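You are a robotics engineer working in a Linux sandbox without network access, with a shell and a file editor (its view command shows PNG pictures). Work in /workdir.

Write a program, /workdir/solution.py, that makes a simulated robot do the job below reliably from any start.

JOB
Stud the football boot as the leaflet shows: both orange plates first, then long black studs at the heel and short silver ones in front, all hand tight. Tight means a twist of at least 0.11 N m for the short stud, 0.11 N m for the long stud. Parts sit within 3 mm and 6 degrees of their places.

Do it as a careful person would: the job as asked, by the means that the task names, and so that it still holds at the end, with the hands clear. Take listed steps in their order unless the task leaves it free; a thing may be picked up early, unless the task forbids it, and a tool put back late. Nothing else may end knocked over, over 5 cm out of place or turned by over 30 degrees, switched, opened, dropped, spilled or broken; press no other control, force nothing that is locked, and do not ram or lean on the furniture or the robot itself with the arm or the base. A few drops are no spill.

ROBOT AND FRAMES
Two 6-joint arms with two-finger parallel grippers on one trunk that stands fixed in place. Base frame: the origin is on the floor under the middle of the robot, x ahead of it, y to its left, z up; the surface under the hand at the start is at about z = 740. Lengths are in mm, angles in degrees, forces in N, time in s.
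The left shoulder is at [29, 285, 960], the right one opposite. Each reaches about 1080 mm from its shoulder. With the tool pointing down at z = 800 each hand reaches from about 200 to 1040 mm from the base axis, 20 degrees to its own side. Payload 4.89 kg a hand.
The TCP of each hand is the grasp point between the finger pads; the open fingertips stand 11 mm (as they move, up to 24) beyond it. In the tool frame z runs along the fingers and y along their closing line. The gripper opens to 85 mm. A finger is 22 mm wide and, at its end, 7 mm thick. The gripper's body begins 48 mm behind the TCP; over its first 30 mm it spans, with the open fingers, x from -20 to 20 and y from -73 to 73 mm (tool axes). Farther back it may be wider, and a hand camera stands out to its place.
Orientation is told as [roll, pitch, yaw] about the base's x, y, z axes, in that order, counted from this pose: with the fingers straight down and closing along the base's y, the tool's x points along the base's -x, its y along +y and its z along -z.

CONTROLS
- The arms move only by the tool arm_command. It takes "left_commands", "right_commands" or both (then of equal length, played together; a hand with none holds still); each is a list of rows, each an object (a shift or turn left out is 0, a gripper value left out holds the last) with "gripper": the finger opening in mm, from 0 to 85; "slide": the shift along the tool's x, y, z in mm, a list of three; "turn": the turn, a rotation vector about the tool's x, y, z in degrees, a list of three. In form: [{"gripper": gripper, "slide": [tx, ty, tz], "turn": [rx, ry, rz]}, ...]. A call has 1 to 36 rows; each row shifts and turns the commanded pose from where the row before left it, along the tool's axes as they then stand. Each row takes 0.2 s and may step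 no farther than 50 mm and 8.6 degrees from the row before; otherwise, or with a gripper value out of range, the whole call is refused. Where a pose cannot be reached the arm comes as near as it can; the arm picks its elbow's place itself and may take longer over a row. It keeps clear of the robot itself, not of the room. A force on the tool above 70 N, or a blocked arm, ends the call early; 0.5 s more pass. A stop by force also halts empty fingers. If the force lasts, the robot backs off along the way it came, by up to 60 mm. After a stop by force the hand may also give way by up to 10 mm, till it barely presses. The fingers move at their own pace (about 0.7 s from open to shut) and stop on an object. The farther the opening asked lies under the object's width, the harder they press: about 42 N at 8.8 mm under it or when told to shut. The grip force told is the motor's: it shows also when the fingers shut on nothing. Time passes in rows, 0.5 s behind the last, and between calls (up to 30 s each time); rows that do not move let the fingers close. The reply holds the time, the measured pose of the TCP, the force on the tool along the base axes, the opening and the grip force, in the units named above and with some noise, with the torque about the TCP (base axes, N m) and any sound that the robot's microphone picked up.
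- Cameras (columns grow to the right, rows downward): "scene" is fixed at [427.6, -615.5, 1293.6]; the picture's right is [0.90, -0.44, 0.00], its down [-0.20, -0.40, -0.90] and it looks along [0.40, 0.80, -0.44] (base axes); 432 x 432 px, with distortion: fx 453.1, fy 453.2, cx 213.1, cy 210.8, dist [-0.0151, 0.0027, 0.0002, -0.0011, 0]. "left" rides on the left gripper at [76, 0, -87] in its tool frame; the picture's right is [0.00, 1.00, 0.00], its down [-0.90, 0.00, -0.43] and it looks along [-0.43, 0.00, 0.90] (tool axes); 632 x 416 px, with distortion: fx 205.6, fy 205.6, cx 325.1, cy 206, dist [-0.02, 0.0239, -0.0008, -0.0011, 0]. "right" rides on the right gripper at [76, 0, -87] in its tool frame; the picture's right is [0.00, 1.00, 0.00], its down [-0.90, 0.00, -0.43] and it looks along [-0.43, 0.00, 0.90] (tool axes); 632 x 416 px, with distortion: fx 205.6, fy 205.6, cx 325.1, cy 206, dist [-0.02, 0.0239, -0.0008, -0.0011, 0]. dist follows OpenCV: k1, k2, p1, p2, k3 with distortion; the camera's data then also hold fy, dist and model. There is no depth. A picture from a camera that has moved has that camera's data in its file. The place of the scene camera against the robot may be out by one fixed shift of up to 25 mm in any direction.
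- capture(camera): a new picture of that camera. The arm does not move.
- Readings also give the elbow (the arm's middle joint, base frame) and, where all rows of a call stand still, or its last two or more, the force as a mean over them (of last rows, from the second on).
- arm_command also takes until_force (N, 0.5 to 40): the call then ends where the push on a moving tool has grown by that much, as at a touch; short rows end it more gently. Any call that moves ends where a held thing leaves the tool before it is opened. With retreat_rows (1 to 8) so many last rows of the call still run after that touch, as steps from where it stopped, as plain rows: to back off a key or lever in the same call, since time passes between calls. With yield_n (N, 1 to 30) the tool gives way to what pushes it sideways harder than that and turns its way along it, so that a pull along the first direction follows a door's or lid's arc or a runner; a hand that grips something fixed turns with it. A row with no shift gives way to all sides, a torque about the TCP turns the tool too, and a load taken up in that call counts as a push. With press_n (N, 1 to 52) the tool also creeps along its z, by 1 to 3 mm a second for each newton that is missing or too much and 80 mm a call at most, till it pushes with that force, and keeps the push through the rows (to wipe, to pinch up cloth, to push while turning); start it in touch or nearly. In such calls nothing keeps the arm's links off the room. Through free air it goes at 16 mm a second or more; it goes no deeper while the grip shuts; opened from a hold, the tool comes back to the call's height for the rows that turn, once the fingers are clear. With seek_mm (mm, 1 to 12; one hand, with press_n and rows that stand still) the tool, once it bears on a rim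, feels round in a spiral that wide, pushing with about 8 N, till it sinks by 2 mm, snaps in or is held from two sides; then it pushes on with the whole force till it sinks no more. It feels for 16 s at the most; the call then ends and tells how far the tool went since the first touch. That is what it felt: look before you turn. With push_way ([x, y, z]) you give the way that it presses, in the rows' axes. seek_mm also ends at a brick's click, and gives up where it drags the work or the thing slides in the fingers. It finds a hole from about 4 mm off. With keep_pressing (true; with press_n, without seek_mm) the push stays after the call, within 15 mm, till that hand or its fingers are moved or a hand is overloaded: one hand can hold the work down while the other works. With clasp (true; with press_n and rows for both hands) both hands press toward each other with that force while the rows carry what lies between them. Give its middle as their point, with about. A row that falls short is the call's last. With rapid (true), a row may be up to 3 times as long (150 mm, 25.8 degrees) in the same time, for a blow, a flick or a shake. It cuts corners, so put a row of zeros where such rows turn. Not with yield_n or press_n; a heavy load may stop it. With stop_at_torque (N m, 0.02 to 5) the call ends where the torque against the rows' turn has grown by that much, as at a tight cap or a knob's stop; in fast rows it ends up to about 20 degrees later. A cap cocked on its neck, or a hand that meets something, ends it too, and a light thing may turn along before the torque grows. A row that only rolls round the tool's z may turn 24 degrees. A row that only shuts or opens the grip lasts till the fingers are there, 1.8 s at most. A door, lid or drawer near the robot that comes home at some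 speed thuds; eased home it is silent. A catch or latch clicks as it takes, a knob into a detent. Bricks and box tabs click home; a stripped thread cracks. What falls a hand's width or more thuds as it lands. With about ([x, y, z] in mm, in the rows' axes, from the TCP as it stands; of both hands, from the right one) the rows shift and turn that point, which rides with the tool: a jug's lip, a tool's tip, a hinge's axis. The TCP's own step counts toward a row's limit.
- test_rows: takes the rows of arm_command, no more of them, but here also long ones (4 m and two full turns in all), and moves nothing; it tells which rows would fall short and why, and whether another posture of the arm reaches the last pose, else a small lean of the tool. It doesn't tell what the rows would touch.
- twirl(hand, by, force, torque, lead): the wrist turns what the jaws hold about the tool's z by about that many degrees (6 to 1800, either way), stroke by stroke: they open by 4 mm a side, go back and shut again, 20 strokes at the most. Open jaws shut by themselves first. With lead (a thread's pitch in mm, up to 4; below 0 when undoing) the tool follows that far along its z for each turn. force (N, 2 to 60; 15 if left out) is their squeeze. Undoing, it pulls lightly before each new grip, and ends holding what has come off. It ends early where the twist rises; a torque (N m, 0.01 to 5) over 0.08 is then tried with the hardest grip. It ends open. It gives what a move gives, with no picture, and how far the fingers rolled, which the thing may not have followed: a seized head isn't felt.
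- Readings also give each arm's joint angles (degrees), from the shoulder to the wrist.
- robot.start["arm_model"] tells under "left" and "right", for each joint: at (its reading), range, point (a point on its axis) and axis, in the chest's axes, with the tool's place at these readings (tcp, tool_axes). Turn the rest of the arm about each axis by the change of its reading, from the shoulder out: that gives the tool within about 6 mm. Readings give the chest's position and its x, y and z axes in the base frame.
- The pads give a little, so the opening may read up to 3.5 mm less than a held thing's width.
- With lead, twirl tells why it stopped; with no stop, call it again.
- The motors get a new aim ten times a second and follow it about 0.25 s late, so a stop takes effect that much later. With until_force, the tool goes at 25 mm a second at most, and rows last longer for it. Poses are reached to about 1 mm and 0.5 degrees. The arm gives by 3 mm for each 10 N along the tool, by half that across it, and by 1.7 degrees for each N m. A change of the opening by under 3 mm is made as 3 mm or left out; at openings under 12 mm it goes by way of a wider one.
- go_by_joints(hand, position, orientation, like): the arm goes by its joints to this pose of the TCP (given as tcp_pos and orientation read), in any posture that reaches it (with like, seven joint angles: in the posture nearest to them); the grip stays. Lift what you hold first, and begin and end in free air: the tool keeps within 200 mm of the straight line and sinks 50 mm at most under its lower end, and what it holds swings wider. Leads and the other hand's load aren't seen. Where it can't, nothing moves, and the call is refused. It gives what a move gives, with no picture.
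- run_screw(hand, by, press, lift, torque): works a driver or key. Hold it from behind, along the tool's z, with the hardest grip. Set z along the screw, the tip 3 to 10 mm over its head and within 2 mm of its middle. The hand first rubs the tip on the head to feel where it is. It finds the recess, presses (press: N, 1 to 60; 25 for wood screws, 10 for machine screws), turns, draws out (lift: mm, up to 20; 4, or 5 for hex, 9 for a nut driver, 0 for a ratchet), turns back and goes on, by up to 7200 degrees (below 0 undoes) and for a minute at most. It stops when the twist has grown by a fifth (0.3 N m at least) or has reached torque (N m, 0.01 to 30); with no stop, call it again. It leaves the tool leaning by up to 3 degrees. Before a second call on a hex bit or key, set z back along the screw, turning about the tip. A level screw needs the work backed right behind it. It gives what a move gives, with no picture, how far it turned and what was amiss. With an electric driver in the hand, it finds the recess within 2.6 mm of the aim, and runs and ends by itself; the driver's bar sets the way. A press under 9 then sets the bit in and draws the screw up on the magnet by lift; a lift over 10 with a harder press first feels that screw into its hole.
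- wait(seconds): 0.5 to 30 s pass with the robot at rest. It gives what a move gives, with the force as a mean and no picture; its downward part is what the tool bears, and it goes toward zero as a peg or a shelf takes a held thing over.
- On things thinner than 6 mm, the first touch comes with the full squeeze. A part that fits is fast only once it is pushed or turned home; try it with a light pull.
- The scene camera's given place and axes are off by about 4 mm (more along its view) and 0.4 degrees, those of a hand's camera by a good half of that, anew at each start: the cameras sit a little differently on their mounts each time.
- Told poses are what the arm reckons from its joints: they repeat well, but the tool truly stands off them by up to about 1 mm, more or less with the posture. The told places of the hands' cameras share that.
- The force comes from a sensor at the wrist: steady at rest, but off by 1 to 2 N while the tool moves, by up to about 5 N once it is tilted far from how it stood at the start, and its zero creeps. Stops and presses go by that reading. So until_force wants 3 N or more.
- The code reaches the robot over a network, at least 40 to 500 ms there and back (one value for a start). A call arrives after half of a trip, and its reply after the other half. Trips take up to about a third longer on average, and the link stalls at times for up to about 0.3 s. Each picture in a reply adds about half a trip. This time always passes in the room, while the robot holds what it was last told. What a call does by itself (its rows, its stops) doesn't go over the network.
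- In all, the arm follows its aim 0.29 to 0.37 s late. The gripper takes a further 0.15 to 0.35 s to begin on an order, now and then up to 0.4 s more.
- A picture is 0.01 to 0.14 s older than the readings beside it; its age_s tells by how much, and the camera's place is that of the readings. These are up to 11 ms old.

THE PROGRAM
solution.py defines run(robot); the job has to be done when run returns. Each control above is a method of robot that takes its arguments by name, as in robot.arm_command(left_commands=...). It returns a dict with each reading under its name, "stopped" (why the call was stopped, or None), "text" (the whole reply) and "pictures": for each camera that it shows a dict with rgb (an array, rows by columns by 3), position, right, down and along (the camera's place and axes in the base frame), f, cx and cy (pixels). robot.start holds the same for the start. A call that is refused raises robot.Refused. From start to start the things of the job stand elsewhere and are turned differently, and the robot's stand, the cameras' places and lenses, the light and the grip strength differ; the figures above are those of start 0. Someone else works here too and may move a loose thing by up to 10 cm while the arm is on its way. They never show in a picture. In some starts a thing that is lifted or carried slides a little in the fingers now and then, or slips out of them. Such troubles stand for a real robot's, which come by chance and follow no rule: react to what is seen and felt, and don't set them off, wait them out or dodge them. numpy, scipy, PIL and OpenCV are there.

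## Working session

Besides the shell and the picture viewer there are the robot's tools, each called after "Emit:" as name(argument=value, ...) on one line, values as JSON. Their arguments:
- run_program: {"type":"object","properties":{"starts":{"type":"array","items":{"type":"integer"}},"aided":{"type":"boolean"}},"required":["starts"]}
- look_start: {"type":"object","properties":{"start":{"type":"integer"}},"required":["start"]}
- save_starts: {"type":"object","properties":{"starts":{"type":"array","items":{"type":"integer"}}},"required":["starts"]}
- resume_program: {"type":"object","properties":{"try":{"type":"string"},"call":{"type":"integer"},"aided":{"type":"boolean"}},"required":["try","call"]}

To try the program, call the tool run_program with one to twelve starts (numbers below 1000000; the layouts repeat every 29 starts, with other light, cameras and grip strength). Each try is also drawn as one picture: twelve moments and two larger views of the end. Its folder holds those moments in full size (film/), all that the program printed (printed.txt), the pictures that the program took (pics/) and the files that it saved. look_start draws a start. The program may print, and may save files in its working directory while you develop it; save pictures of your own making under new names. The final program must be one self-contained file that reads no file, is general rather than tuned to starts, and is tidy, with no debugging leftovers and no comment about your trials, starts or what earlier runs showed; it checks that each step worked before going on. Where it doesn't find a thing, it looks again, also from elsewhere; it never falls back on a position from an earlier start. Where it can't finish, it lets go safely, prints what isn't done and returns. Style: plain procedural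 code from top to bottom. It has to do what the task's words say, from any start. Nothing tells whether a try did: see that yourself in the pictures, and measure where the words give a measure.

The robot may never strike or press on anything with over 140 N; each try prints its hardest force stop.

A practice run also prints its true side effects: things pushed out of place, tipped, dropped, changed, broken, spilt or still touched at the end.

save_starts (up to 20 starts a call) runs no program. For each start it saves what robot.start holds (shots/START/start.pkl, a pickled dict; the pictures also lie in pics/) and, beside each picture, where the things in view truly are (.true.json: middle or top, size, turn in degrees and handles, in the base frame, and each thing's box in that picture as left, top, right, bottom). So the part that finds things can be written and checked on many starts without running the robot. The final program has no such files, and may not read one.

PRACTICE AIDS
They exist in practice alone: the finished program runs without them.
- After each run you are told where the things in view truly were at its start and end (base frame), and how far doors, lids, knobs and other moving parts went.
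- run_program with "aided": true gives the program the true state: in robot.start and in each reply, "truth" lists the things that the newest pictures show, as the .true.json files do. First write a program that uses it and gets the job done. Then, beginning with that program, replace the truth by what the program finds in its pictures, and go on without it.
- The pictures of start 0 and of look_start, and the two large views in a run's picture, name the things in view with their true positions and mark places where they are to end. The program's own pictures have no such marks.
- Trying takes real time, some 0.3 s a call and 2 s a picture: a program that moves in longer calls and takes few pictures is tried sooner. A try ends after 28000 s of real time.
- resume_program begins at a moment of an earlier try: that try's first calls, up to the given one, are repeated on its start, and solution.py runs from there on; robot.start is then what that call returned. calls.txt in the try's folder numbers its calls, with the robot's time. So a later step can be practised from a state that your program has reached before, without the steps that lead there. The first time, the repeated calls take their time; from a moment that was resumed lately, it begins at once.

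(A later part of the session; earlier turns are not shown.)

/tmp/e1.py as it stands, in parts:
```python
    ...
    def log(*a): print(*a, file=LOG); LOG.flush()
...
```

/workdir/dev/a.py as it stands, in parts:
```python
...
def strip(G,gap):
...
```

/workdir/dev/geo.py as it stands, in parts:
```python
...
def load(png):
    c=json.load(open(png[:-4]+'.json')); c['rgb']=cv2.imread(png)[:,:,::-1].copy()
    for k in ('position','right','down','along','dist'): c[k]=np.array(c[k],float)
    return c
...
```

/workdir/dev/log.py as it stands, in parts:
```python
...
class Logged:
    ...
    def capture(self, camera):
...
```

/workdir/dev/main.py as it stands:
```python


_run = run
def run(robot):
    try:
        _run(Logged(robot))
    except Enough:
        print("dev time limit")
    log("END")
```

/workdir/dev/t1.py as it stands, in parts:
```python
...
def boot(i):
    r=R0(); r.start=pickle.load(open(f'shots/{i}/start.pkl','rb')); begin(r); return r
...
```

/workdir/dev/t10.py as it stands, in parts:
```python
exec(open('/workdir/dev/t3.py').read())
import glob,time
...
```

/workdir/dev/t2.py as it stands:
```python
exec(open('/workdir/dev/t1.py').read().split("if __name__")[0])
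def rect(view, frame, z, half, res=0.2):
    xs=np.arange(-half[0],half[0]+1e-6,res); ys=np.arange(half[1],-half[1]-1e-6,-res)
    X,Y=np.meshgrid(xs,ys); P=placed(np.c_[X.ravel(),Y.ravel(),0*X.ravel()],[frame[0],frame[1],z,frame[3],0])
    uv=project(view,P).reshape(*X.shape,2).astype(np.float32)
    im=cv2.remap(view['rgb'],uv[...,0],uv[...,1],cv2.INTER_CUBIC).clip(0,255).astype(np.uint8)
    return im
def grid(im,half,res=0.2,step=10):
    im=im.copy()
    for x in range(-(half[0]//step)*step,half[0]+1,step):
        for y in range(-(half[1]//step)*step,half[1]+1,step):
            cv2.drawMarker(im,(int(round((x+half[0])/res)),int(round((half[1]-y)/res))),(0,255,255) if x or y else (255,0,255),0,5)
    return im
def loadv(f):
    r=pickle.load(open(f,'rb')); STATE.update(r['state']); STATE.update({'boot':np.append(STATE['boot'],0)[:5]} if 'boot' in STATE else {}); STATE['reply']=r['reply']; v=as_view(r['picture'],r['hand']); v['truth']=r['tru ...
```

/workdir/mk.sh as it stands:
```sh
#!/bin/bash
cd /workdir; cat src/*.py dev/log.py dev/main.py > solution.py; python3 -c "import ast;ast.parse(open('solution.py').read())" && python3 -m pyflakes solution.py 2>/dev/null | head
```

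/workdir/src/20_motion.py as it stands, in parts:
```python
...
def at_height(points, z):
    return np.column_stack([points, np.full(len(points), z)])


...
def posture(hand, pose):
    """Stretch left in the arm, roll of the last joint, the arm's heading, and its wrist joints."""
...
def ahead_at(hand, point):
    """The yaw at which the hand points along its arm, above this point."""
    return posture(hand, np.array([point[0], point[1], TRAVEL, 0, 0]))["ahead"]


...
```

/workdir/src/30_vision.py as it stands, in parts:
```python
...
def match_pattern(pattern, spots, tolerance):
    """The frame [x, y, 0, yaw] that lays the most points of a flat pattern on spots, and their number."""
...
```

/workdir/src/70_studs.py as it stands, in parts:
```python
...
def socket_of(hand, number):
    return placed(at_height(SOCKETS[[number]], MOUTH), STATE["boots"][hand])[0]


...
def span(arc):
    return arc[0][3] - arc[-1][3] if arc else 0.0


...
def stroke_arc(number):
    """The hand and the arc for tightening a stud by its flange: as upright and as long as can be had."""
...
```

```bash
cd /workdir && grep -n ">>\|TROUBLE\|   turned\|   twist " runs/018_start91/log.txt | cut -c1-150 | head -50; cat > /tmp/q.py <<'E'
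import pickle,glob
for f in sorted(glob.glob('runs/018_start91/v_*.pkl')):
    r=pickle.load(open(f,'rb'))
    T=[(t['name'],t['centre'],t['tilt'],t['yaw']) for t in r['truth'] if 'stud' in t['name'] and (t['centre'][2]>850 or t['tilt']>3)]
    if T: print(f[-7:-4],T)
E
python3 /tmp/q.py; cat runs/018_start91/printed.txt | cut -c1-600
```

```text
199:   turned 124.9 True
217:   twist 0.007 124.9
218:   turned 179.4 False
225:   turned 257.5 True
243:   twist 0.113 257.5
244:   turned 312.2 True
262:   twist 0.11 312.2
263:   turned 366.5 True
281:   twist 0.09 366.5
282:   turned 421.0 True
300:   twist 0.103 421.0
301:   turned 476.0 True
319:   twist 0.028 476.0
320:   turned 530.6 False
327:   turned 858.6 False
334:   turned 1186.5 False
336:TROUBLE The short stud for socket 3 it does not come tight
404:TROUBLE The short stud for socket 3 its thread does not catch
439:TROUBLE The short stud for socket 3 stopped in row 5 (right hand): the held thing left the tool; the commanded pose is now the measured one
471:TROUBLE The short stud for socket 3 stopped in row 7 (right hand): the held thing left the tool; the commanded pose is now the measured one
574:TROUBLE The short stud for socket 3 its thread does not catch
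648:TROUBLE The short stud for socket 3 its thread does not catch
682:TROUBLE The short stud for socket 3 stopped in row 3 (right hand): the held thing left the tool; the commanded pose is now the measured one
753:TROUBLE The short stud for socket 3 its thread does not catch
807:   turned 250.2 False
814:   turned 406.1 False
822:   turned 562.3 False
829:   turned 718.7 False
836:   turned 874.8 False
843:   turned 1031.3 False
851:   turned 1187.1 False
859:   turned 1343.5 False
867:   turned 1499.5 False
875:   turned 1529.9 True
893:   twist 0.083 1529.9
894:   turned 1584.3 True
912:   twist 0.092 1584.3
913:   turned 1639.1 True
931:   twist 0.083 1639.1
932:   turned 1693.8 True
934:TROUBLE The short stud for socket 4 it does not come tight
004 [('short stud', [965.0, -229.0, 749.0], 97, 69.0)]
007 [('short stud', [965.0, -229.0, 749.0], 97, 69.0)]
010 [('short stud', [965.0, -229.0, 749.0], 97, 69.0)]
013 [('short stud', [965.0, -229.0, 749.0], 97, 69.0)]
016 [('short stud', [965.0, -229.0, 749.0], 97, 69.0)]
020 [('short stud', [965.0, -229.0, 749.0], 97, 69.0)]
023 [('short stud', [965.0, -229.0, 749.0], 97, 69.0)]
026 [('short stud', [965.0, -229.0, 749.0], 97, 69.0)]
029 [('short stud', [965.0, -229.0, 749.0], 97, 69.0)]
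033 [('short stud', [965.0, -229.0, 749.0], 97, 69.0)]
038 [('short stud', [965.0, -229.0, 749.0], 97, 69.0)]
045 [('short stud', [965.0, -229.0, 749.0], 97, 69.0)]
049 [('short stud', [965.0, -229.0, 749.0], 97, 69.0)]
053 [('short stud', [965.0, -229.0, 749.0], 97, 69.0)]
057 [('short stud', [965.0, -229.0, 749.0], 97, 69.0)]
061 [('short stud', [965.0, -229.0, 749.0], 97, 69.0)]
068 [('short stud', [965.0, -229.0, 749.0], 97, 69.0)]
071 [('short stud', [965.0, -229.0, 749.0], 97, 69.0)]
076 [('short stud', [965.0, -229.0, 749.0], 97, 69.0)]
083 [('short stud', [965.0, -229.0, 749.0], 97, 69.0)]
090 [('short stud', [965.0, -229.0, 749.0], 97, 69.0)]
094 [('short stud', [965.0, -229.0, 749.0], 97, 69.0)]
099 [('short stud', [965.0, -229.0, 749.0], 97, 69.0)]
103 [('short stud', [965.0, -229.0, 749.0], 97, 69.0)]
108 [('short stud', [965.0, -229.0, 749.0], 97, 69.0)]
122 [('short stud', [666.0, 50.0, 749.0], 26, 81.0)]
127 [('short stud', [666.0, 50.0, 749.0], 26, 78.0)]
131 [('short stud', [666.0, 51.0, 749.0], 25, 77.0)]
136 [('short stud', [666.0, 51.0, 749.0], 26, 77.0)]
277 [('short stud', [810.0, 17.0, 901.0], 0, 9.0)]
282 [('short stud', [810.0, 17.0, 901.0], 0, 9.0)]
286 [('short stud', [810.0, 17.0, 901.0], 0, 9.0)]
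291 [('short stud', [810.0, 17.0, 901.0], 0, 9.0)]
335 [('short stud', [658.0, 50.0, 749.0], 26, -67.0), ('short stud', [810.0, 17.0, 901.0], 0, 76.0)]
340 [('short stud', [658.0, 50.0, 749.0], 26, -69.0), ('short stud', [810.0, 17.0, 901.0], 0, 76.0)]
344 [('short stud', [658.0, 50.0, 749.0], 26, -69.0), ('short stud', [810.0, 17.0, 901.0], 0, 76.0)]
349 [('short stud', [658.0, 50.0, 749.0], 26, -69.0), ('short stud', [810.0, 17.0, 901.0], 0, 76.0)]
362 [('short stud', [668.0, 40.0, 749.0], 97, -169.0), ('short stud', [810.0, 17.0, 901.0], 0, 76.0)]
367 [('short stud', [668.0, 40.0, 749.0], 97, -169.0), ('short stud', [810.0, 17.0, 901.0], 0, 76.0)]
371 [('short stud', [668.0, 40.0, 749.0], 97, -169.0), ('short stud', [810.0, 17.0, 901.0], 0, 76.0)]
376 [('short stud', [668.0, 40.0, 749.0], 97, -169.0), ('short stud', [810.0, 17.0, 901.0], 0, 76.0)]
389 [('short stud', [696.0, -14.0, 749.0], 97, -163.0), ('short stud', [810.0, 17.0, 901.0], 0, 76.0)]
394 [('short stud', [696.0, -14.0, 749.0], 97, -163.0), ('short stud', [810.0, 17.0, 901.0], 0, 76.0)]
398 [('short stud', [696.0, -14.0, 749.0], 97, -163.0), ('short stud', [810.0, 17.0, 901.0], 0, 76.0)]
403 [('short stud', [696.0, -14.0, 749.0], 97, -163.0), ('short stud', [810.0, 17.0, 901.0], 0, 76.0)]
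417 [('short stud', [663.0, 50.0, 749.0], 26, -19.0), ('short stud', [810.0, 17.0, 901.0], 0, 76.0)]
422 [('short stud', [663.0, 50.0, 749.0], 26, -22.0), ('short stud', [810.0, 17.0, 901.0], 0, 76.0)]
426 [('short stud', [663.0, 50.0, 749.0], 26, -23.0), ('short stud', [810.0, 17.0, 901.0], 0, 76.0)]
431 [('short stud', [663.0, 50.0, 749.0], 26, -23.0), ('short stud', [810.0, 17.0, 901.0], 0, 76.0)]
476 [('short stud', [659.0, 49.0, 749.0], 26, -42.0), ('short stud', [810.0, 17.0, 901.0], 0, 96.0)]
481 [('short stud', [659.0, 49.0, 749.0], 26, -43.0), ('short stud', [810.0, 17.0, 901.0], 0, 96.0)]
485 [('short stud', [658.0, 49.0, 749.0], 26, -46.0), ('short stud', [810.0, 17.0, 901.0], 0, 96.0)]
490 [('short stud', [658.0, 50.0, 749.0], 26, -46.0), ('short stud', [810.0, 17.0, 901.0], 0, 96.0)]
535 [('short stud', [658.0, 43.0, 749.0], 28, -109.0), ('short stud', [810.0, 17.0, 901.0], 0, 130.0)]
540 [('short stud', [658.0, 43.0, 749.0], 28, -109.0), ('short stud', [810.0, 17.0, 901.0], 0, 130.0)]
544 [('short stud', [658.0, 43.0, 749.0], 28, -109.0), ('short stud', [810.0, 17.0, 901.0], 0, 130.0)]
549 [('short stud', [658.0, 43.0, 749.0], 28, -109.0), ('short stud', [810.0, 17.0, 901.0], 0, 130.0)]
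561 [('short stud', [651.0, 43.0, 749.0], 26, -131.0), ('short stud', [810.0, 17.0, 901.0], 0, 130.0)]
566 [('short stud', [651.0, 43.0, 749.0], 26, -131.0), ('short stud', [810.0, 17.0, 901.0], 0, 130.0)]
570 [('short stud', [651.0, 43.0, 749.0], 26, -131.0), ('short stud', [810.0, 17.0, 901.0], 0, 130.0)]
575 [('short stud', [651.0, 43.0, 749.0], 26, -131.0), ('short stud', [810.0, 17.0, 901.0], 0, 130.0)]
620 [('short stud', [653.0, 44.0, 749.0], 26, -151.0), ('short stud', [810.0, 17.0, 901.0], 0, 137.0)]
625 [('short stud', [653.0, 44.0, 749.0], 26, -151.0), ('short stud', [810.0, 17.0, 901.0], 0, 137.0)]
629 [('short stud', [653.0, 44.0, 749.0], 26, -151.0), ('short stud', [810.0, 17.0, 901.0], 0, 137.0)]
634 [('short stud', [652.0, 44.0, 749.0], 26, -151.0), ('short stud', [810.0, 17.0, 901.0], 0, 137.0)]
769 [('short stud', [864.0, 17.0, 900.0], 0, -15.0), ('short stud', [810.0, 17.0, 901.0], 0, 137.0)]
774 [('short stud', [864.0, 17.0, 900.0], 0, -15.0), ('short stud', [810.0, 17.0, 901.0], 0, 137.0)]
778 [('short stud', [864.0, 17.0, 900.0], 0, -15.0), ('short stud', [810.0, 17.0, 901.0], 0, 137.0)]
783 [('short stud', [864.0, 17.0, 900.0], 0, -15.0), ('short stud', [810.0, 17.0, 901.0], 0, 137.0)]
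The short stud for socket 3: it does not come tight.
The short stud for socket 3: its thread does not catch.
The short stud for socket 3: stopped in row 5 (right hand): the held thing left the tool; the commanded pose is now the measured one.
The short stud for socket 3: stopped in row 7 (right hand): the held thing left the tool; the commanded pose is now the measured one.
The short stud for socket 3: its thread does not catch.
The short stud for socket 3: its thread does not catch.
The short stud for socket 3: stopped in row 3 (right hand): the held thing left the tool; the commanded pose is now the measured one.
The short stud for socket 3: its thread does not catch.
The short stud for socket 4: it does not come tight.
dev time limit
```

```bash
cd /workdir && python3 - <<'E'
import glob,re
for f in sorted(glob.glob('runs/01[4-8]*/log.txt')):
    L=open(f).read().split('\n'); plan=None; touch=None; k=0
    for i,l in enumerate(L):
        if l.startswith('   plan'): plan=l
        if l.startswith('   caught'): k+=1; orient=re.findall(r'\[[^\[\]]*\]',L[i-2])[:3]; tl=[x for x in L[i-6:i] if 'touch' in x]
        if l.startswith('   turned') and 'True' in l and float(l.split()[1])<1350:
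            tw=[x for x in L[i:i+22] if x.startswith('   twists')]
            print(f[5:16],'stud',k,l.strip(),orient[1],tl[-1].strip() if tl else '',re.findall(r'\[[^\[\]]*\]',plan)[1][-14:],tw[0][9:80] if tw else '')
E
```

```text
018_start87 stud 2 turned 0.1 True [0.2, -8.2, -18.7] touch [0.0, 0.0, -1.2] 0, -24.9, 0.0]  [0.12, 0.14, 0.15, 0.12, 0.08, 0.17, 0.17, 0.09, 0.11, 0.16, 0.09] 0.0
018_start87 stud 2 turned 54.8 True [0.2, -8.2, -18.7] touch [0.0, 0.0, -1.2] 0, -24.9, 0.0]  [0.12, 0.13, 0.14, 0.16, 0.08, 0.12, 0.13, 0.14, 0.13, 0.12, 0.13] 0.0
018_start87 stud 2 turned 109.5 True [0.2, -8.2, -18.7] touch [0.0, 0.0, -1.2] 0, -24.9, 0.0]  [0.12, 0.12, 0.14, 0.14, 0.11, 0.12, 0.19, 0.11, 0.09, 0.14, 0.15] 0.0
018_start87 stud 2 turned 164.5 True [0.2, -8.2, -18.7] touch [0.0, 0.0, -1.2] 0, -24.9, 0.0]  [0.14, 0.09, 0.12, 0.17, 0.11, 0.1, 0.16, 0.16, 0.1, 0.12, 0.16] 0.01 
018_start89 stud 1 turned -0.0 True [-0.1, 0.0, -58.4] touch [0.0, 0.0, -0.6] 0, -86.5, 0.0]  [0.09, 0.06, 0.11, 0.11, 0.05, 0.09, 0.12, 0.09, 0.06, 0.13, 0.11] -0.
018_start89 stud 3 turned 3.2 True [-0.1, 0.1, -62.0] touch [0.0, 0.0, -1.2] 0, -90.3, 0.0]  [0.1, 0.14, 0.13, 0.08, 0.11, 0.13, 0.1, 0.07, 0.1, 0.11, 0.13] 0.02 0
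018_start89 stud 3 turned 57.4 True [-0.1, 0.1, -62.0] touch [0.0, 0.0, -1.2] 0, -90.3, 0.0]  [0.08, 0.13, 0.15, 0.11, 0.09, 0.1, 0.1, 0.09, 0.1, 0.13, 0.14] -0.0 0
018_start89 stud 3 turned 111.9 True [-0.1, 0.1, -62.0] touch [0.0, 0.0, -1.2] 0, -90.3, 0.0]  [0.08, 0.08, 0.13, 0.11, 0.07, 0.12, 0.12, 0.09, 0.1, 0.13, 0.13] 0.01
018_start91 stud 1 turned 124.9 True [-0.1, -4.3, -17.6] touch [0.0, 0.0, -0.8] , 39.0, -29.0]  [0.05, 0.03, 0.02, 0.03, 0.03, 0.02, 0.03, 0.02, 0.02, 0.05, 0.04] 0.0
018_start91 stud 1 turned 257.5 True [-0.1, -4.3, -17.6] touch [0.0, 0.0, -0.8] , 39.0, -29.0]  [0.06, 0.03, 0.04, 0.06, 0.04, 0.1, 0.11, 0.15, 0.14, 0.11, 0.11] 0.04
018_start91 stud 1 turned 312.2 True [-0.1, -4.3, -17.6] touch [0.0, 0.0, -0.8] , 39.0, -29.0]  [0.04, 0.03, 0.04, 0.03, 0.05, 0.06, 0.1, 0.1, 0.13, 0.12, 0.13] 0.02 
018_start91 stud 1 turned 366.5 True [-0.1, -4.3, -17.6] touch [0.0, 0.0, -0.8] , 39.0, -29.0]  [0.03, 0.04, 0.08, 0.09, 0.08, 0.07, 0.08, 0.12, 0.1, 0.07, 0.11] 0.03
018_start91 stud 1 turned 421.0 True [-0.1, -4.3, -17.6] touch [0.0, 0.0, -0.8] , 39.0, -29.0]  [0.03, 0.05, 0.05, 0.07, 0.08, 0.1, 0.1, 0.1, 0.1, 0.13, 0.12] -0.0 0.
018_start91 stud 1 turned 476.0 True [-0.1, -4.3, -17.6] touch [0.0, 0.0, -0.8] , 39.0, -29.0]  [0.03, 0.01, 0.04, 0.04, 0.04, 0.04, 0.06, 0.04, 0.03, 0.06, 0.04] 0.0
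018_start93 stud 3 turned 1.4 True [0.1, -0.1, -29.5] touch [0.0, 0.0, -0.2] .0, 92.6, 0.0]  [0.1, 0.15, 0.18, 0.1, 0.12, 0.14, 0.13, 0.09, 0.13, 0.16, 0.13] 0.01 
018_start93 stud 4 turned 0.4 True [0.1, -8.0, 32.3] touch [0.0, 0.0, -1.2] .0, 91.6, 0.0]  [0.09, 0.1, 0.12, 0.12, 0.08, 0.1, 0.13, 0.09, 0.11, 0.13, 0.13] -0.01
018_start96 stud 1 turned 7.7 True [0.1, -0.1, -25.4] touch [0.0, 0.0, -1.0] .0, 81.4, 0.0]  [0.08, 0.1, 0.09, 0.09, 0.07, 0.12, 0.09, 0.07, 0.09, 0.13, 0.11] -0.0
018_start96 stud 1 turned 62.3 True [0.1, -0.1, -25.4] touch [0.0, 0.0, -1.0] .0, 81.4, 0.0]  [0.06, 0.07, 0.12, 0.07, 0.06, 0.1, 0.11, 0.08, 0.1, 0.12, 0.13] 0.01 
018_start96 stud 1 turned 116.9 True [0.1, -0.1, -25.4] touch [0.0, 0.0, -1.0] .0, 81.4, 0.0]  [0.07, 0.1, 0.12, 0.11, 0.09, 0.09, 0.12, 0.09, 0.07, 0.13, 0.11] 0.0 
018_start96 stud 1 turned 171.6 True [0.1, -0.1, -25.4] touch [0.0, 0.0, -1.0] .0, 81.4, 0.0]  [0.1, 0.07, 0.12, 0.11, 0.08, 0.07, 0.11, 0.11, 0.04, 0.11, 0.08] 0.0 
018_start96 stud 1 turned 226.1 True [0.1, -0.1, -25.4] touch [0.0, 0.0, -1.0] .0, 81.4, 0.0]  [0.1, 0.07, 0.12, 0.13, 0.09, 0.07, 0.11, 0.11, 0.07, 0.09, 0.12] -0.0
018_start96 stud 1 turned 280.8 True [0.1, -0.1, -25.4] touch [0.0, 0.0, -1.0] .0, 81.4, 0.0]  [0.12, 0.07, 0.09, 0.11, 0.06, 0.06, 0.09, 0.11, 0.06, 0.07, 0.1] 0.01
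018_start96 stud 1 turned 335.3 True [0.1, -0.1, -25.4] touch [0.0, 0.0, -1.0] .0, 81.4, 0.0]  [0.13, 0.08, 0.07, 0.1, 0.1, 0.01, 0.1, 0.1, 0.06, 0.05, 0.1] -0.0 0.0
018_start96 stud 1 turned 389.9 True [0.1, -0.1, -25.4] touch [0.0, 0.0, -1.0] .0, 81.4, 0.0]  [0.13, 0.09, 0.05, 0.08, 0.11, 0.05, 0.1, 0.09, 0.09, 0.09, 0.1] -0.01
018_start96 stud 1 turned 444.5 True [0.1, -0.1, -25.4] touch [0.0, 0.0, -1.0] .0, 81.4, 0.0]  [0.1, 0.09, 0.07, 0.1, 0.11, 0.05, 0.08, 0.09, 0.1, 0.07, 0.08] 0.0 -0
018_start96 stud 1 turned 498.7 True [0.1, -0.1, -25.4] touch [0.0, 0.0, -1.0] .0, 81.4, 0.0] 
018_start96 stud 1 turned 5.4 True [0.1, -0.1, -25.4] touch [0.0, 0.0, -1.0] .0, 81.4, 0.0]  [0.07, 0.08, 0.06, 0.08, 0.12, 0.09, 0.05, 0.13, 0.09, 0.04, 0.07] 0.0
018_start96 stud 1 turned 59.6 True [0.1, -0.1, -25.4] touch [0.0, 0.0, -1.0] .0, 81.4, 0.0]  [0.1, 0.08, 0.08, 0.11, 0.12, 0.06, 0.06, 0.07, 0.09, 0.07, 0.03] -0.0
018_start96 stud 1 turned 114.1 True [0.1, -0.1, -25.4] touch [0.0, 0.0, -1.0] .0, 81.4, 0.0]  [0.09, 0.1, 0.08, 0.08, 0.1, 0.08, 0.07, 0.12, 0.1, 0.06, 0.08] -0.02 
018_start96 stud 1 turned 168.8 True [0.1, -0.1, -25.4] touch [0.0, 0.0, -1.0] .0, 81.4, 0.0]  [0.1, 0.1, 0.09, 0.09, 0.14, 0.1, 0.07, 0.06, 0.12, 0.05, 0.07] 0.0 -0
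018_start96 stud 1 turned 223.3 True [0.1, -0.1, -25.4] touch [0.0, 0.0, -1.0] .0, 81.4, 0.0]  [0.1, 0.13, 0.07, 0.07, 0.09, 0.1, 0.05, 0.08, 0.12, 0.07, 0.07] -0.01
018_start96 stud 1 turned 278.0 True [0.1, -0.1, -25.4] touch [0.0, 0.0, -1.0] .0, 81.4, 0.0]  [0.07, 0.09, 0.09, 0.07, 0.1, 0.08, 0.02, 0.09, 0.14, 0.08, 0.03] -0.0
018_start96 stud 1 turned 332.8 True [0.1, -0.1, -25.4] touch [0.0, 0.0, -1.0] .0, 81.4, 0.0]  [0.1, 0.14, 0.1, 0.07, 0.11, 0.13, 0.08, 0.08, 0.13, 0.1, 0.08] 0.0 -0
018_start96 stud 1 turned 387.3 True [0.1, -0.1, -25.4] touch [0.0, 0.0, -1.0] .0, 81.4, 0.0]  [0.08, 0.09, 0.1, 0.07, 0.1, 0.12, 0.09, 0.09, 0.1, 0.09, 0.09] 0.01 0
018_start96 stud 1 turned 441.7 True [0.1, -0.1, -25.4] touch [0.0, 0.0, -1.0] .0, 81.4, 0.0]  [0.07, 0.13, 0.12, 0.07, 0.1, 0.11, 0.07, 0.1, 0.12, 0.11, 0.08] 0.011
018_start96 stud 1 turned 496.4 True [0.1, -0.1, -25.4] touch [0.0, 0.0, -1.0] .0, 81.4, 0.0] 
018_start96 stud 1 turned 7.8 True [0.1, -0.1, -25.4] touch [0.0, 0.0, -1.0] .0, 81.4, 0.0]  [0.1, 0.15, 0.13, 0.07, 0.08, 0.13, 0.11, 0.07, 0.11, 0.12, 0.1] 0.02 
018_start96 stud 1 turned 62.2 True [0.1, -0.1, -25.4] touch [0.0, 0.0, -1.0] .0, 81.4, 0.0]  [0.09, 0.09, 0.12, 0.08, 0.1, 0.09, 0.08, 0.09, 0.13, 0.13, 0.13] 0.01
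018_start96 stud 1 turned 116.9 True [0.1, -0.1, -25.4] touch [0.0, 0.0, -1.0] .0, 81.4, 0.0]  [0.08, 0.11, 0.12, 0.09, 0.1, 0.16, 0.1, 0.08, 0.12, 0.12, 0.1] 0.01 0
018_start96 stud 1 turned 171.8 True [0.1, -0.1, -25.4] touch [0.0, 0.0, -1.0] .0, 81.4, 0.0]  [0.06, 0.09, 0.14, 0.1, 0.1, 0.11, 0.11, 0.07, 0.1, 0.11, 0.07] -0.001
018_start96 stud 1 turned 226.3 True [0.1, -0.1, -25.4] touch [0.0, 0.0, -1.0] .0, 81.4, 0.0]  [0.07, 0.11, 0.11, 0.08, 0.01, 0.1, 0.1, 0.02, 0.13, 0.14, 0.11] 0.01 
018_start96 stud 1 turned 280.8 True [0.1, -0.1, -25.4] touch [0.0, 0.0, -1.0] .0, 81.4, 0.0]  [0.06, 0.12, 0.14, 0.12, 0.09, 0.15, 0.1, 0.07, 0.09, 0.12, 0.12] 0.02
018_start96 stud 1 turned 335.2 True [0.1, -0.1, -25.4] touch [0.0, 0.0, -1.0] .0, 81.4, 0.0]  [0.07, 0.11, 0.15, 0.09, 0.06, 0.08, 0.11, 0.1, 0.11, 0.14, 0.12] 0.01
018_start96 stud 1 turned 389.5 True [0.1, -0.1, -25.4] touch [0.0, 0.0, -1.0] .0, 81.4, 0.0]  [0.1, 0.08, 0.12, 0.09, 0.1, 0.14, 0.12, 0.11, 0.12, 0.16, 0.12] 0.02 
018_start96 stud 1 turned 443.7 True [0.1, -0.1, -25.4] touch [0.0, 0.0, -1.0] .0, 81.4, 0.0]  [0.1, 0.11, 0.09, 0.1, 0.08, 0.13, 0.13, 0.07, 0.1, 0.15, 0.11] 0.02 0
018_start96 stud 1 turned 498.3 True [0.1, -0.1, -25.4] touch [0.0, 0.0, -1.0] .0, 81.4, 0.0] 
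018_start96 stud 1 turned 1.6 True [0.1, -0.1, -25.4] touch [0.0, 0.0, -1.0] .0, 81.4, 0.0]  [0.06, 0.12, 0.15, 0.13, 0.04, 0.12, 0.13, 0.09, 0.08, 0.13, 0.13] 0.0
018_start96 stud 1 turned 56.2 True [0.1, -0.1, -25.4] touch [0.0, 0.0, -1.0] .0, 81.4, 0.0]  [0.1, 0.1, 0.15, 0.13, 0.04, 0.14, 0.14, 0.11, 0.12, 0.16, 0.12] 0.031
018_start96 stud 1 turned 110.9 True [0.1, -0.1, -25.4] touch [0.0, 0.0, -1.0] .0, 81.4, 0.0]  [0.08, 0.08, 0.16, 0.14, 0.09, 0.1, 0.16, 0.08, 0.08, 0.11, 0.14] 0.02
018_start96 stud 1 turned 165.7 True [0.1, -0.1, -25.4] touch [0.0, 0.0, -1.0] .0, 81.4, 0.0]  [0.09, 0.09, 0.13, 0.13, 0.07, 0.1, 0.09, 0.08, 0.09, 0.14, 0.12] 0.01
018_start96 stud 1 turned 220.0 True [0.1, -0.1, -25.4] touch [0.0, 0.0, -1.0] .0, 81.4, 0.0]  [0.11, 0.11, 0.16, 0.11, 0.11, 0.12, 0.15, 0.13, 0.11, 0.13, 0.17] 0.0
018_start97 stud 5 turned 339.1 True [0.1, 0.4, -20.3] touch [0.0, 0.0, -0.6] 0.0, 1.0, 0.0]  [0.02, 0.03, 0.03, 0.01, 0.02, 0.02, 0.02, 0.02, 0.02, 0.03, 0.02] -0.
018_start98 stud 1 turned 245.4 True [-0.1, -16.1, -25.0] touch [0.0, 0.0, -1.0] .0, 49.3, 0.0]  [0.05, 0.03, 0.03, 0.04, 0.03, 0.04, 0.02, 0.04, 0.04, 0.04, 0.03] 0.0
018_start98 stud 3 turned 413.9 True [0.1, -0.1, -36.9] touch [0.0, 0.0, -1.2] 0.0, 4.4, 0.0]  [0.04, 0.04, 0.04, 0.05, 0.04, 0.03, 0.05, 0.05, 0.04, 0.04, 0.03] 0.0
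```

```bash
cd /workdir && sed -n 172,180p runs/018_start91/calls.txt | cut -c1-150; cat > solution.py <<'E'
import numpy as np
def run(robot):
    hand = "left"
    LOG = open("log.txt", "w")
    def log(*a): print(*a, file=LOG); LOG.flush()
    S = {}
    def cmd(rows, **kw):
        r = S["r"] = robot.arm_command(**{hand + "_commands": rows}, **kw)
        for l in r["text"].split("\n"):
            if "heard" in l: log(l)
        return r
    def st():
        r = S["r"]
        return "z%.1f yaw%.1f F%s Tz%.3f g%.1f %s" % (r[hand + "_tcp_pos"][2], r[hand + "_orientation"][2], r[hand + "_ft_force"], r[hand + "_ft_torque"][2], r[hand + "_finger_gap"], (r["stopped"] or "")[:70])
    def yaw():
        t = robot.capture(camera=hand).get("truth", [])
        return [(x["yaw"], x["tilt"], x["centre"]) for x in t if "stud" in x["name"] and x["centre"][2] > 895]
    cmd([{}]); log("start", st(), yaw())
    for s in range(3):
        for k in range(16):
            cmd([{"turn": [0, 0, 5]}] * 2); log("  ", st(), yaw())
        cmd([{"gripper": 24}]); log("open", st(), yaw())
        cmd([{"slide": [0, 0, -10]}] + [{"turn": [0, 0, -20]}] * 8 + [{}]); log("back", st(), yaw())
        cmd([{"slide": [0, 0, 5]}] * 2 + [{}]); cmd([{"gripper": 0}]); log("shut", st(), yaw())
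    cmd([{"gripper": 24}]); cmd([{"slide": [0, 0, -30]}])
E
```

```text
172 325.0 s arm_command
173 326.5 s arm_command
174 327.7 s arm_command
175 329.4 s arm_command
176 330.8 s arm_command
177 332.5 s arm_command
178 333.9 s arm_command
179 335.6 s arm_command
180 336.8 s arm_command
```

Emit:
resume_program(try="018_start91", call=176, aided=true)

```text
start 91: the program ran to its end; ended at 417 s after 121 calls; force stops 0; side effects: none; picture: runs/020_start91/film.png
truly, at the start (base frame, mm): forefoot plate middle [828.0, 276.0, 768.0], turned -53.0 degrees; heel plate middle [909.0, 339.0, 762.0], turned -53.0 degrees; short stud middle [851.0, -180.0, 765.0], turned -114.0 degrees; short stud middle [810.0, -272.0, 765.0], turned -114.0 degrees; short stud middle [965.0, -229.0, 749.0], turned 69.0 degrees; short stud middle [880.0, -248.0, 765.0], turned -114.0 degrees; long stud middle [830.0, -226.0, 768.0], turned -114.0 degrees; long stud middle [859.0, -294.0, 768.0], turned -114.0 degrees
truly, at the end (base frame, mm): forefoot plate middle [835.0, -13.0, 898.0], turned -90.0 degrees; heel plate middle [838.0, 132.0, 893.0], turned -90.0 degrees; short stud middle [851.0, -180.0, 765.0], turned -114.0 degrees; short stud middle [810.0, -272.0, 765.0], turned -114.0 degrees; short stud middle [810.0, 17.0, 902.0], turned 174.0 degrees; short stud middle [880.0, -248.0, 765.0], turned -114.0 degrees; long stud middle [830.0, -226.0, 768.0], turned -114.0 degrees; long stud middle [859.0, -294.0, 768.0], turned -114.0 degrees; boot leaflet middle [1116.0, 35.0, 873.0], turned -90.0 degrees; stud holder middle [855.0, -237.0, 750.0], turned -114.0 degrees; plate rest middle [863.0, 303.0, 750.0], turned -53.0 degrees
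```

```bash
cd /workdir && cut -c1-130 runs/020_start91/log.txt
```

```text
start z921.0 yaw144.6 F[-1.0, -2.3, 0.1] Tz0.000 g18.8  [(-66.0, 0, [810.0, 17.0, 903.0])]
   z920.9 yaw134.9 F[-0.3, -0.2, -0.1] Tz0.010 g18.8  [(-76.0, 0, [810.0, 17.0, 903.0])]
   z920.9 yaw124.8 F[0.3, -0.5, 0.1] Tz0.020 g18.8  [(-86.0, 0, [810.0, 17.0, 903.0])]
   z920.9 yaw114.8 F[0.2, -0.1, 0.0] Tz0.030 g18.8  [(-96.0, 0, [810.0, 17.0, 903.0])]
   z920.8 yaw105.0 F[-0.1, -0.1, -0.2] Tz0.050 g18.8  [(-106.0, 0, [810.0, 17.0, 903.0])]
   z920.8 yaw94.9 F[-0.1, -0.2, 0.1] Tz0.060 g18.8  [(-116.0, 0, [810.0, 17.0, 903.0])]
   z920.8 yaw84.7 F[-0.1, -0.2, 0.3] Tz0.080 g18.8  [(-127.0, 0, [810.0, 17.0, 903.0])]
   z920.8 yaw75.0 F[-0.1, 0.0, 0.1] Tz0.110 g18.8  [(-136.0, 0, [810.0, 17.0, 903.0])]
   z920.8 yaw64.9 F[-0.3, 0.1, -0.3] Tz0.120 g18.8  [(-147.0, 0, [810.0, 17.0, 903.0])]
   z920.8 yaw55.0 F[-0.4, -0.2, 0.1] Tz0.130 g18.8  [(-156.0, 0, [810.0, 17.0, 903.0])]
   z920.8 yaw44.9 F[0.0, 0.1, 0.2] Tz0.120 g18.8  [(-166.0, 0, [810.0, 17.0, 903.0])]
   z920.8 yaw35.1 F[-0.3, 0.1, -0.3] Tz0.100 g18.8  [(-176.0, 0, [810.0, 17.0, 903.0])]
   z920.8 yaw25.0 F[0.0, -0.1, -0.2] Tz0.090 g18.8  [(174.0, 0, [810.0, 17.0, 903.0])]
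   z920.8 yaw15.1 F[0.1, -0.3, -0.2] Tz0.120 g18.8  [(164.0, 0, [810.0, 17.0, 903.0])]
   z920.8 yaw5.2 F[0.4, -0.1, -0.1] Tz0.120 g18.8  [(154.0, 0, [810.0, 17.0, 903.0])]
   z920.8 yaw-4.9 F[0.1, -0.4, 0.1] Tz0.170 g18.8  [(144.0, 0, [810.0, 17.0, 903.0])]
   z920.8 yaw-15.1 F[0.0, 0.2, -0.2] Tz0.090 g18.8  [(134.0, 0, [810.0, 17.0, 903.0])]
open z920.8 yaw-15.2 F[0.0, 0.0, -0.3] Tz0.000 g24.4  [(134.0, 0, [810.0, 17.0, 903.0])]
back z930.7 yaw144.8 F[0.3, -0.2, -0.4] Tz0.010 g24.4  [(134.0, 0, [810.0, 17.0, 903.0])]
shut z921.0 yaw144.7 F[-0.4, -0.8, 0.8] Tz0.030 g18.8  [(134.0, 0, [810.0, 17.0, 903.0])]
   z921.0 yaw134.9 F[0.0, -0.1, -0.2] Tz0.060 g18.8  [(124.0, 0, [810.0, 17.0, 903.0])]
   z920.9 yaw124.8 F[0.1, -0.3, -0.1] Tz0.050 g18.8  [(114.0, 0, [810.0, 17.0, 903.0])]
   z920.9 yaw115.0 F[0.3, 0.2, -0.5] Tz0.050 g18.8  [(104.0, 0, [810.0, 17.0, 903.0])]
   z920.9 yaw105.0 F[0.4, 0.3, -0.2] Tz0.050 g18.8  [(94.0, 0, [810.0, 17.0, 903.0])]
   z920.9 yaw94.7 F[-0.4, -0.1, -0.1] Tz0.070 g18.8  [(83.0, 0, [810.0, 17.0, 903.0])]
   z920.9 yaw84.9 F[0.1, 0.1, 0.0] Tz0.090 g18.8  [(73.0, 0, [810.0, 17.0, 903.0])]
   z920.9 yaw75.0 F[0.0, -0.2, -0.2] Tz0.130 g18.8  [(63.0, 0, [810.0, 17.0, 903.0])]
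   z920.9 yaw64.8 F[0.0, 0.0, 0.0] Tz0.080 g18.8  [(53.0, 0, [810.0, 17.0, 903.0])]
   z920.9 yaw54.8 F[-0.3, 0.2, 0.1] Tz0.080 g18.8  [(43.0, 0, [810.0, 17.0, 903.0])]
   z920.9 yaw45.0 F[0.1, -0.1, 0.5] Tz0.100 g18.8  [(34.0, 0, [810.0, 17.0, 903.0])]
   z920.9 yaw34.8 F[-0.6, 0.1, -0.4] Tz0.080 g18.8  [(23.0, 0, [810.0, 17.0, 903.0])]
   z920.9 yaw24.9 F[-0.6, 0.0, 0.0] Tz0.070 g18.8  [(13.0, 0, [810.0, 17.0, 903.0])]
   z920.9 yaw15.1 F[-0.1, -0.2, 0.1] Tz0.080 g18.8  [(4.0, 0, [810.0, 17.0, 903.0])]
   z920.9 yaw5.0 F[-0.3, 0.4, 0.0] Tz0.060 g18.8  [(-6.0, 0, [810.0, 17.0, 903.0])]
   z920.9 yaw-5.1 F[0.5, 0.2, -0.4] Tz0.070 g18.8  [(-16.0, 0, [810.0, 17.0, 903.0])]
   z920.9 yaw-15.0 F[0.2, -0.2, -0.1] Tz0.070 g18.8  [(-26.0, 0, [810.0, 17.0, 903.0])]
open z920.7 yaw-15.1 F[0.3, -0.1, 0.1] Tz-0.010 g24.4  [(-26.0, 0, [810.0, 17.0, 903.0])]
back z930.9 yaw144.7 F[-0.1, 0.0, 0.0] Tz0.010 g24.4  [(-26.0, 0, [810.0, 17.0, 903.0])]
shut z920.8 yaw144.6 F[-1.0, -1.7, 0.4] Tz-0.020 g18.8  [(-26.0, 0, [810.0, 17.0, 903.0])]
   z920.8 yaw134.8 F[-0.1, -0.4, 0.1] Tz0.040 g18.8  [(-36.0, 0, [810.0, 17.0, 903.0])]
   z920.8 yaw124.9 F[-0.1, -0.6, 0.2] Tz0.020 g18.8  [(-46.0, 0, [810.0, 17.0, 903.0])]
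   z920.8 yaw114.8 F[0.3, 0.0, 0.0] Tz0.030 g18.8  [(-56.0, 0, [810.0, 17.0, 903.0])]
   z920.8 yaw104.8 F[0.4, 0.0, -0.3] Tz0.050 g18.8  [(-66.0, 0, [810.0, 17.0, 903.0])]
   z920.8 yaw94.9 F[0.0, 0.1, -0.2] Tz0.040 g18.8  [(-76.0, 0, [810.0, 17.0, 902.0])]
   z920.9 yaw84.8 F[0.0, 0.0, 0.0] Tz0.040 g18.8  [(-86.0, 0, [810.0, 17.0, 902.0])]
   z920.9 yaw74.8 F[0.0, -0.1, 0.2] Tz0.030 g18.8  [(-96.0, 0, [810.0, 17.0, 902.0])]
   z920.9 yaw64.7 F[0.1, 0.3, 0.2] Tz0.010 g18.8  [(-106.0, 0, [810.0, 17.0, 902.0])]
   z920.9 yaw54.8 F[0.7, -0.2, 0.1] Tz0.020 g18.8  [(-116.0, 0, [810.0, 17.0, 902.0])]
   z920.9 yaw44.9 F[-0.1, 0.0, -0.2] Tz0.020 g18.8  [(-126.0, 0, [810.0, 17.0, 902.0])]
   z920.9 yaw35.0 F[0.5, -0.3, 0.0] Tz0.030 g18.8  [(-136.0, 0, [810.0, 17.0, 902.0])]
   z920.9 yaw24.7 F[0.4, -0.3, 0.2] Tz-0.020 g18.8  [(-146.0, 0, [810.0, 17.0, 902.0])]
   z920.8 yaw14.8 F[-0.1, -0.2, 0.0] Tz0.050 g18.8  [(-156.0, 0, [810.0, 17.0, 902.0])]
   z920.8 yaw4.9 F[0.4, -0.1, 0.0] Tz0.030 g18.8  [(-166.0, 0, [810.0, 17.0, 902.0])]
   z920.8 yaw-5.3 F[0.3, -0.6, 0.0] Tz0.010 g18.8  [(-176.0, 0, [810.0, 17.0, 902.0])]
   z920.8 yaw-15.3 F[-0.3, -0.2, -0.2] Tz0.030 g18.8  [(174.0, 0, [810.0, 17.0, 902.0])]
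open z920.8 yaw-15.3 F[0.4, -0.1, -0.4] Tz0.000 g23.7  [(174.0, 0, [810.0, 17.0, 902.0])]
back z930.3 yaw144.9 F[0.7, -0.1, -0.2] Tz-0.010 g23.7  [(174.0, 0, [810.0, 17.0, 902.0])]
shut z920.8 yaw144.8 F[0.0, -0.5, 0.3] Tz0.000 g18.8  [(174.0, 0, [810.0, 17.0, 902.0])]
```

```bash
cd /workdir && ./mk.sh; cat dev/t1.py; python3 -c "
import pickle;b=pickle.load(open('dev/boots.pkl','rb'));print(type(b));print(b if not isinstance(b,dict) else list(b.items())[:3])"; ls shots | tr '\n' ' '; python3 - <<'E'
import json,glob
f=sorted(glob.glob('/workdir/shots/5/pics/*.true.json'))
print(f); print(open(f[0]).read()[:1500])
E
```

```text
import sys,pickle,time; sys.path.insert(0,'dev')
import glob
exec(''.join(open(f).read() for f in sorted(glob.glob('src/*.py'))))
import geo
log=lambda *a: print(*a)
r1=lambda v,n=1: np.round(np.array(v,float),n).tolist()
np.set_printoptions(precision=2,suppress=True,linewidth=170)
class R0: pass
def boot(i):
    r=R0(); r.start=pickle.load(open(f'shots/{i}/start.pkl','rb')); begin(r); return r
def oldview(png,hand,gap=85.1):
    c=geo.load(png); s=STATE['robot'].start; c0=s['pictures'][hand]
    R=Rotation.from_euler('xyz',s[hand+'_orientation'],degrees=True).as_matrix()@DOWN_AXES
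    Rt=geo.Rc(c).T@geo.Rc(c0)@R; N=np.array([76,0,-87.]); p=c['position']-(c0['position']-s[hand+'_tcp_pos']-R@N)-Rt@N
    STATE['reply']={hand+'_tcp_pos':p,hand+'_orientation':Rotation.from_matrix(Rt@DOWN_AXES).as_euler('xyz',degrees=True),hand+'_finger_gap':gap}
    return as_view(c,hand)
if __name__=='__main__':
    t=time.time(); boot(0); print(time.time()-t,STATE['arms'],STATE['mount'],STATE['aim'])
    print(posture('right',np.array([834.9,41.1,920.7,0,0])),posture('right',np.array([810,-40,923,-157.2,0]))['roll'],posture('left',aim('left'))['roll'])
    vs=[oldview(f'runs/005_start0/pics/{n:03d}_right.png','right') for n in (3,8,11,13,15,18,20,23)]
    for v in vs:
        t=time.time(); f=find_boot([v]); print(v['tcp'],f, None if f is None else (fit_sockets([v],f)[1],placed(at_height(SOCKETS,895),f)[4]),time.time()-t)
    ims=[(v['rgb']*(.5+.5*past_hand(v)[...,None])).clip(0,255).astype(np.uint8) for v in (vs[3],oldview('runs/005_start0/pics/028_right.png','right',40.3))]
    ims=[(255*(i/255)**.6).astype(np.uint8) for i in ims]
    geo.save('v/a.png',np.hstack(ims))
<class 'dict'>
[(0, array([[821.96174626, 131.08211715],
       [861.94615035, 129.96523327],
       [812.05331743,  16.31403344],
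       [866.03226295,  14.8062402 ],
       [812.43305601, -41.71919669],
       [858.41512071, -43.00361315]])), (1, array([[822.4773111 , 344.27845963],
       [862.46032975, 343.11303281],
       [812.42955337, 229.52249001],
       [866.40662855, 227.9491638 ],
       [812.73883542, 171.48884162],
       [858.71930687, 170.14860078]])), (2, array([[855.01780717, 232.97386329],
       [895.01766507, 232.86724357],
       [848.01129928, 117.99213062],
       [902.01110745, 117.848194  ],
       [849.85669358,  59.98700568],
       [895.85653017,  59.864393  ]]))]
0 1 10 11 12 13 14 15 16 17 18 19 2 20 21 22 23 24 25 26 27 28 3 4 5 6 7 8 9 ['/workdir/shots/5/pics/000_left.true.json', '/workdir/shots/5/pics/000_right.true.json', '/workdir/shots/5/pics/000_scene.true.json']
{"time_s": 0.0, "things": [{"name": "forefoot plate", "centre": [737.0, 297.0, 768.0], "size": [90.0, 83.0, 16.0], "yaw": -67.0, "tilt": 0, "foot_top_z": [760.0, 776.0], "box": [343, 212, 382, 245]}, {"name": "heel plate", "centre": [831.0, 338.0, 762.0], "size": [44.0, 66.0, 5.0], "yaw": -67.0, "tilt": 0, "foot_top_z": [760.0, 765.0], "box": [364, 248, 384, 268]}, {"name": "short stud", "centre": [722.0, -188.0, 765.0], "size": [19.0, 19.0, 19.0], "yaw": -127.0, "tilt": 0, "foot_top_z": [756.0, 775.0], "box": [170, 221, 180, 229]}, {"name": "short stud", "centre": [663.0, -268.0, 765.0], "size": [19.0, 19.0, 19.0], "yaw": -127.0, "tilt": 0, "foot_top_z": [756.0, 775.0], "box": [128, 200, 140, 209]}, {"name": "short stud", "centre": [896.0, -131.0, 750.0], "size": [19.0, 19.0, 19.0], "yaw": -5.0, "tilt": 0, "foot_top_z": [740.0, 759.0]}, {"name": "short stud", "centre": [736.0, -260.0, 765.0], "size": [19.0, 19.0, 19.0], "yaw": -127.0, "tilt": 0, "foot_top_z": [756.0, 775.0], "box": [143, 226, 154, 233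]}, {"name": "long stud", "centre": [692.0, -228.0, 768.0], "size": [19.0, 19.0, 24.0], "yaw": -127.0, "tilt": 0, "foot_top_z": [756.0, 780.0], "box": [149, 210, 161, 220]}, {"name": "long stud", "centre": [706.0, -300.0, 768.0], "size": [19.0, 19.0, 24.0], "yaw": -127.0, "tilt": 0, "foot_top_z": [756.0, 780.0], "box": [120, 216, 133, 224]}, {"name": "stud holder", "centre": [714.0, -244.0, 750.0], "size": [150.0, 100.0, 20.0], "yaw": -127.0, "tilt": 0, "foot_top_z": [740.0, 760
```

```bash
cd /workdir && cat > /tmp/q.py <<'E'
exec(open('/workdir/dev/t3.py').read())
B=pickle.load(open('dev/boots.pkl','rb'))
calibrate_camera=lambda *a:None
for i,S in B.items():
    boot(i)
    f,c=match_pattern(SOCKETS,at_height(S,0),6)
    STATE['boot']=f; STATE['boots']={h:f for h in HANDS}; STATE['done']=['forefoot','heel']
    row=[]
    for n,kind in STUD_ORDER:
        p=socket_of('left',n)+(STUD_LENGTH[kind]+24)*UP
        sl=max(posture(h,np.append(p,[ahead_at(h,p),0]))['slack'] for h in HANDS)
        try: h,a=stroke_arc(n); s='%s%d/%d'%(h[0],span(a),a[0][4])
        except Trouble as t: s='NONE'
        row.append('%4.0f %-9s'%(sl,s)); STATE['done'].append(n)
    print(i,r1(f[[0,1,3]],0),c,*row)
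E
python3 /tmp/q.py
```

```text
0 [839.0, -13.0, -91.0] 6   43 l328/0      -4 l140/6      55 r328/0      15 r109/0      79 l328/0      43 l328/0   
1 [839.0, 200.0, -91.0] 6  118 l328/0      67 l328/0     102 l328/0      60 l117/0     126 l328/0      88 l328/0   
2 [875.0, 89.0, -89.0] 6   53 l328/0       4 l171/6      29 l281/0     -12 l85/6       77 l328/0      40 l328/0   
3 [878.0, -50.0, -90.0] 6   11 r281/0     -36 r124/24     34 r328/0      -7 NONE        32 l328/0      -4 l140/6   
4 [836.0, -10.0, -90.0] 6   47 l328/0       0 l156/6      56 r328/0      15 r109/0      83 l328/0      47 l328/0   
5 [842.0, -4.0, -91.0] 6   45 l328/0      -3 l140/6      48 r328/0       8 r109/0      79 l328/0      43 l328/0   
6 [843.0, -15.0, -91.0] 6   38 l328/0      -9 l124/6      51 r328/0      11 r109/0      74 l328/0      38 l328/0   
7 [840.0, -13.0, -90.0] 6   42 l328/0      -4 l140/6      53 r328/0      13 r109/0      79 l328/0      43 l328/0   
8 [803.0, -40.0, -89.0] 6   72 l328/0      26 l328/0      97 r328/0      56 r117/0     105 l328/0      69 l328/0   
9 [829.0, -19.0, -90.0] 6   49 l328/0       2 l156/6      65 r328/0      25 r117/0      87 l328/0      51 l328/0   
10 [784.0, 6.0, -86.0] 6   99 l328/0      55 l328/0      91 r328/0      51 r117/0     145 l328/0     110 l328/0   
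11 [863.0, -138.0, -90.0] 6   61 r328/0      12 r328/0      79 r328/0      36 r124/0      10 l328/0     -25 l109/12  
12 [838.0, 201.0, -90.0] 6  120 l328/0      69 l328/0     103 l328/0      61 l117/0     129 l328/0      91 l328/0   
13 [838.0, 61.0, -90.0] 6   76 l328/0      28 l328/0      51 r328/0      11 l117/0     104 l328/0      67 l328/0   
14 [838.0, 160.0, -86.0] 6  111 l328/0      62 l328/0      87 l281/0      47 l117/0     134 l328/0      97 l328/0   
15 [843.0, 136.0, -90.0] 6   97 l328/0      48 l328/0      76 l281/0      35 l109/0     116 l328/0      78 l328/0   
16 [855.0, 47.0, -91.0] 6   54 l328/0       6 l328/0      29 r328/0     -11 l85/6       82 l328/0      44 l328/0   
17 [882.0, 19.0, -90.0] 6   20 l328/0     -28 l109/12      2 r156/12    -38 l78/18      51 l328/0      14 l328/0   
18 [836.0, -8.0, -90.0] 6   48 l328/0       1 l156/6      54 r328/0      14 r109/0      84 l328/0      48 l328/0   
19 [868.0, -66.0, -90.0] 6   28 r281/0     -20 r124/12     50 r328/0       9 r109/0      35 l328/0      -1 l156/6   
20 [839.0, -77.0, -89.0] 6   58 l328/0      10 r328/0      80 r328/0      38 r109/0      57 l328/0      22 l328/0   
21 [839.0, 127.0, -90.0] 6   98 l328/0      49 l328/0      77 l281/0      35 l109/0     118 l328/0      80 l328/0   
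22 [806.0, -41.0, -90.0] 6   70 l328/0      24 l328/0      95 r328/0      55 r124/0     100 l328/0      64 l328/0   
23 [810.0, 13.0, -90.0] 6   80 l328/0      33 l328/0      67 r328/0      28 l109/0     116 l328/0      80 l328/0   
24 [841.0, -80.0, -91.0] 6   56 l328/0       9 r328/0      80 r328/0      39 r117/0      50 l328/0      15 l328/0   
25 [835.0, 199.0, -90.0] 6  122 l328/0      71 l328/0     105 l328/0      63 l124/0     131 l328/0      92 l328/0   
26 [839.0, -7.0, -91.0] 6   46 l328/0      -1 l148/6      52 r328/0      12 r109/0      81 l328/0      45 l328/0   
27 [804.0, -40.0, -90.0] 6   71 l328/0      24 l328/0      96 r328/0      55 r117/0     102 l328/0      66 l328/0   
28 [838.0, -9.0, -90.0] 6   46 l328/0      -1 l156/6      53 r328/0      12 r109/0      83 l328/0      47 l328/0   
```

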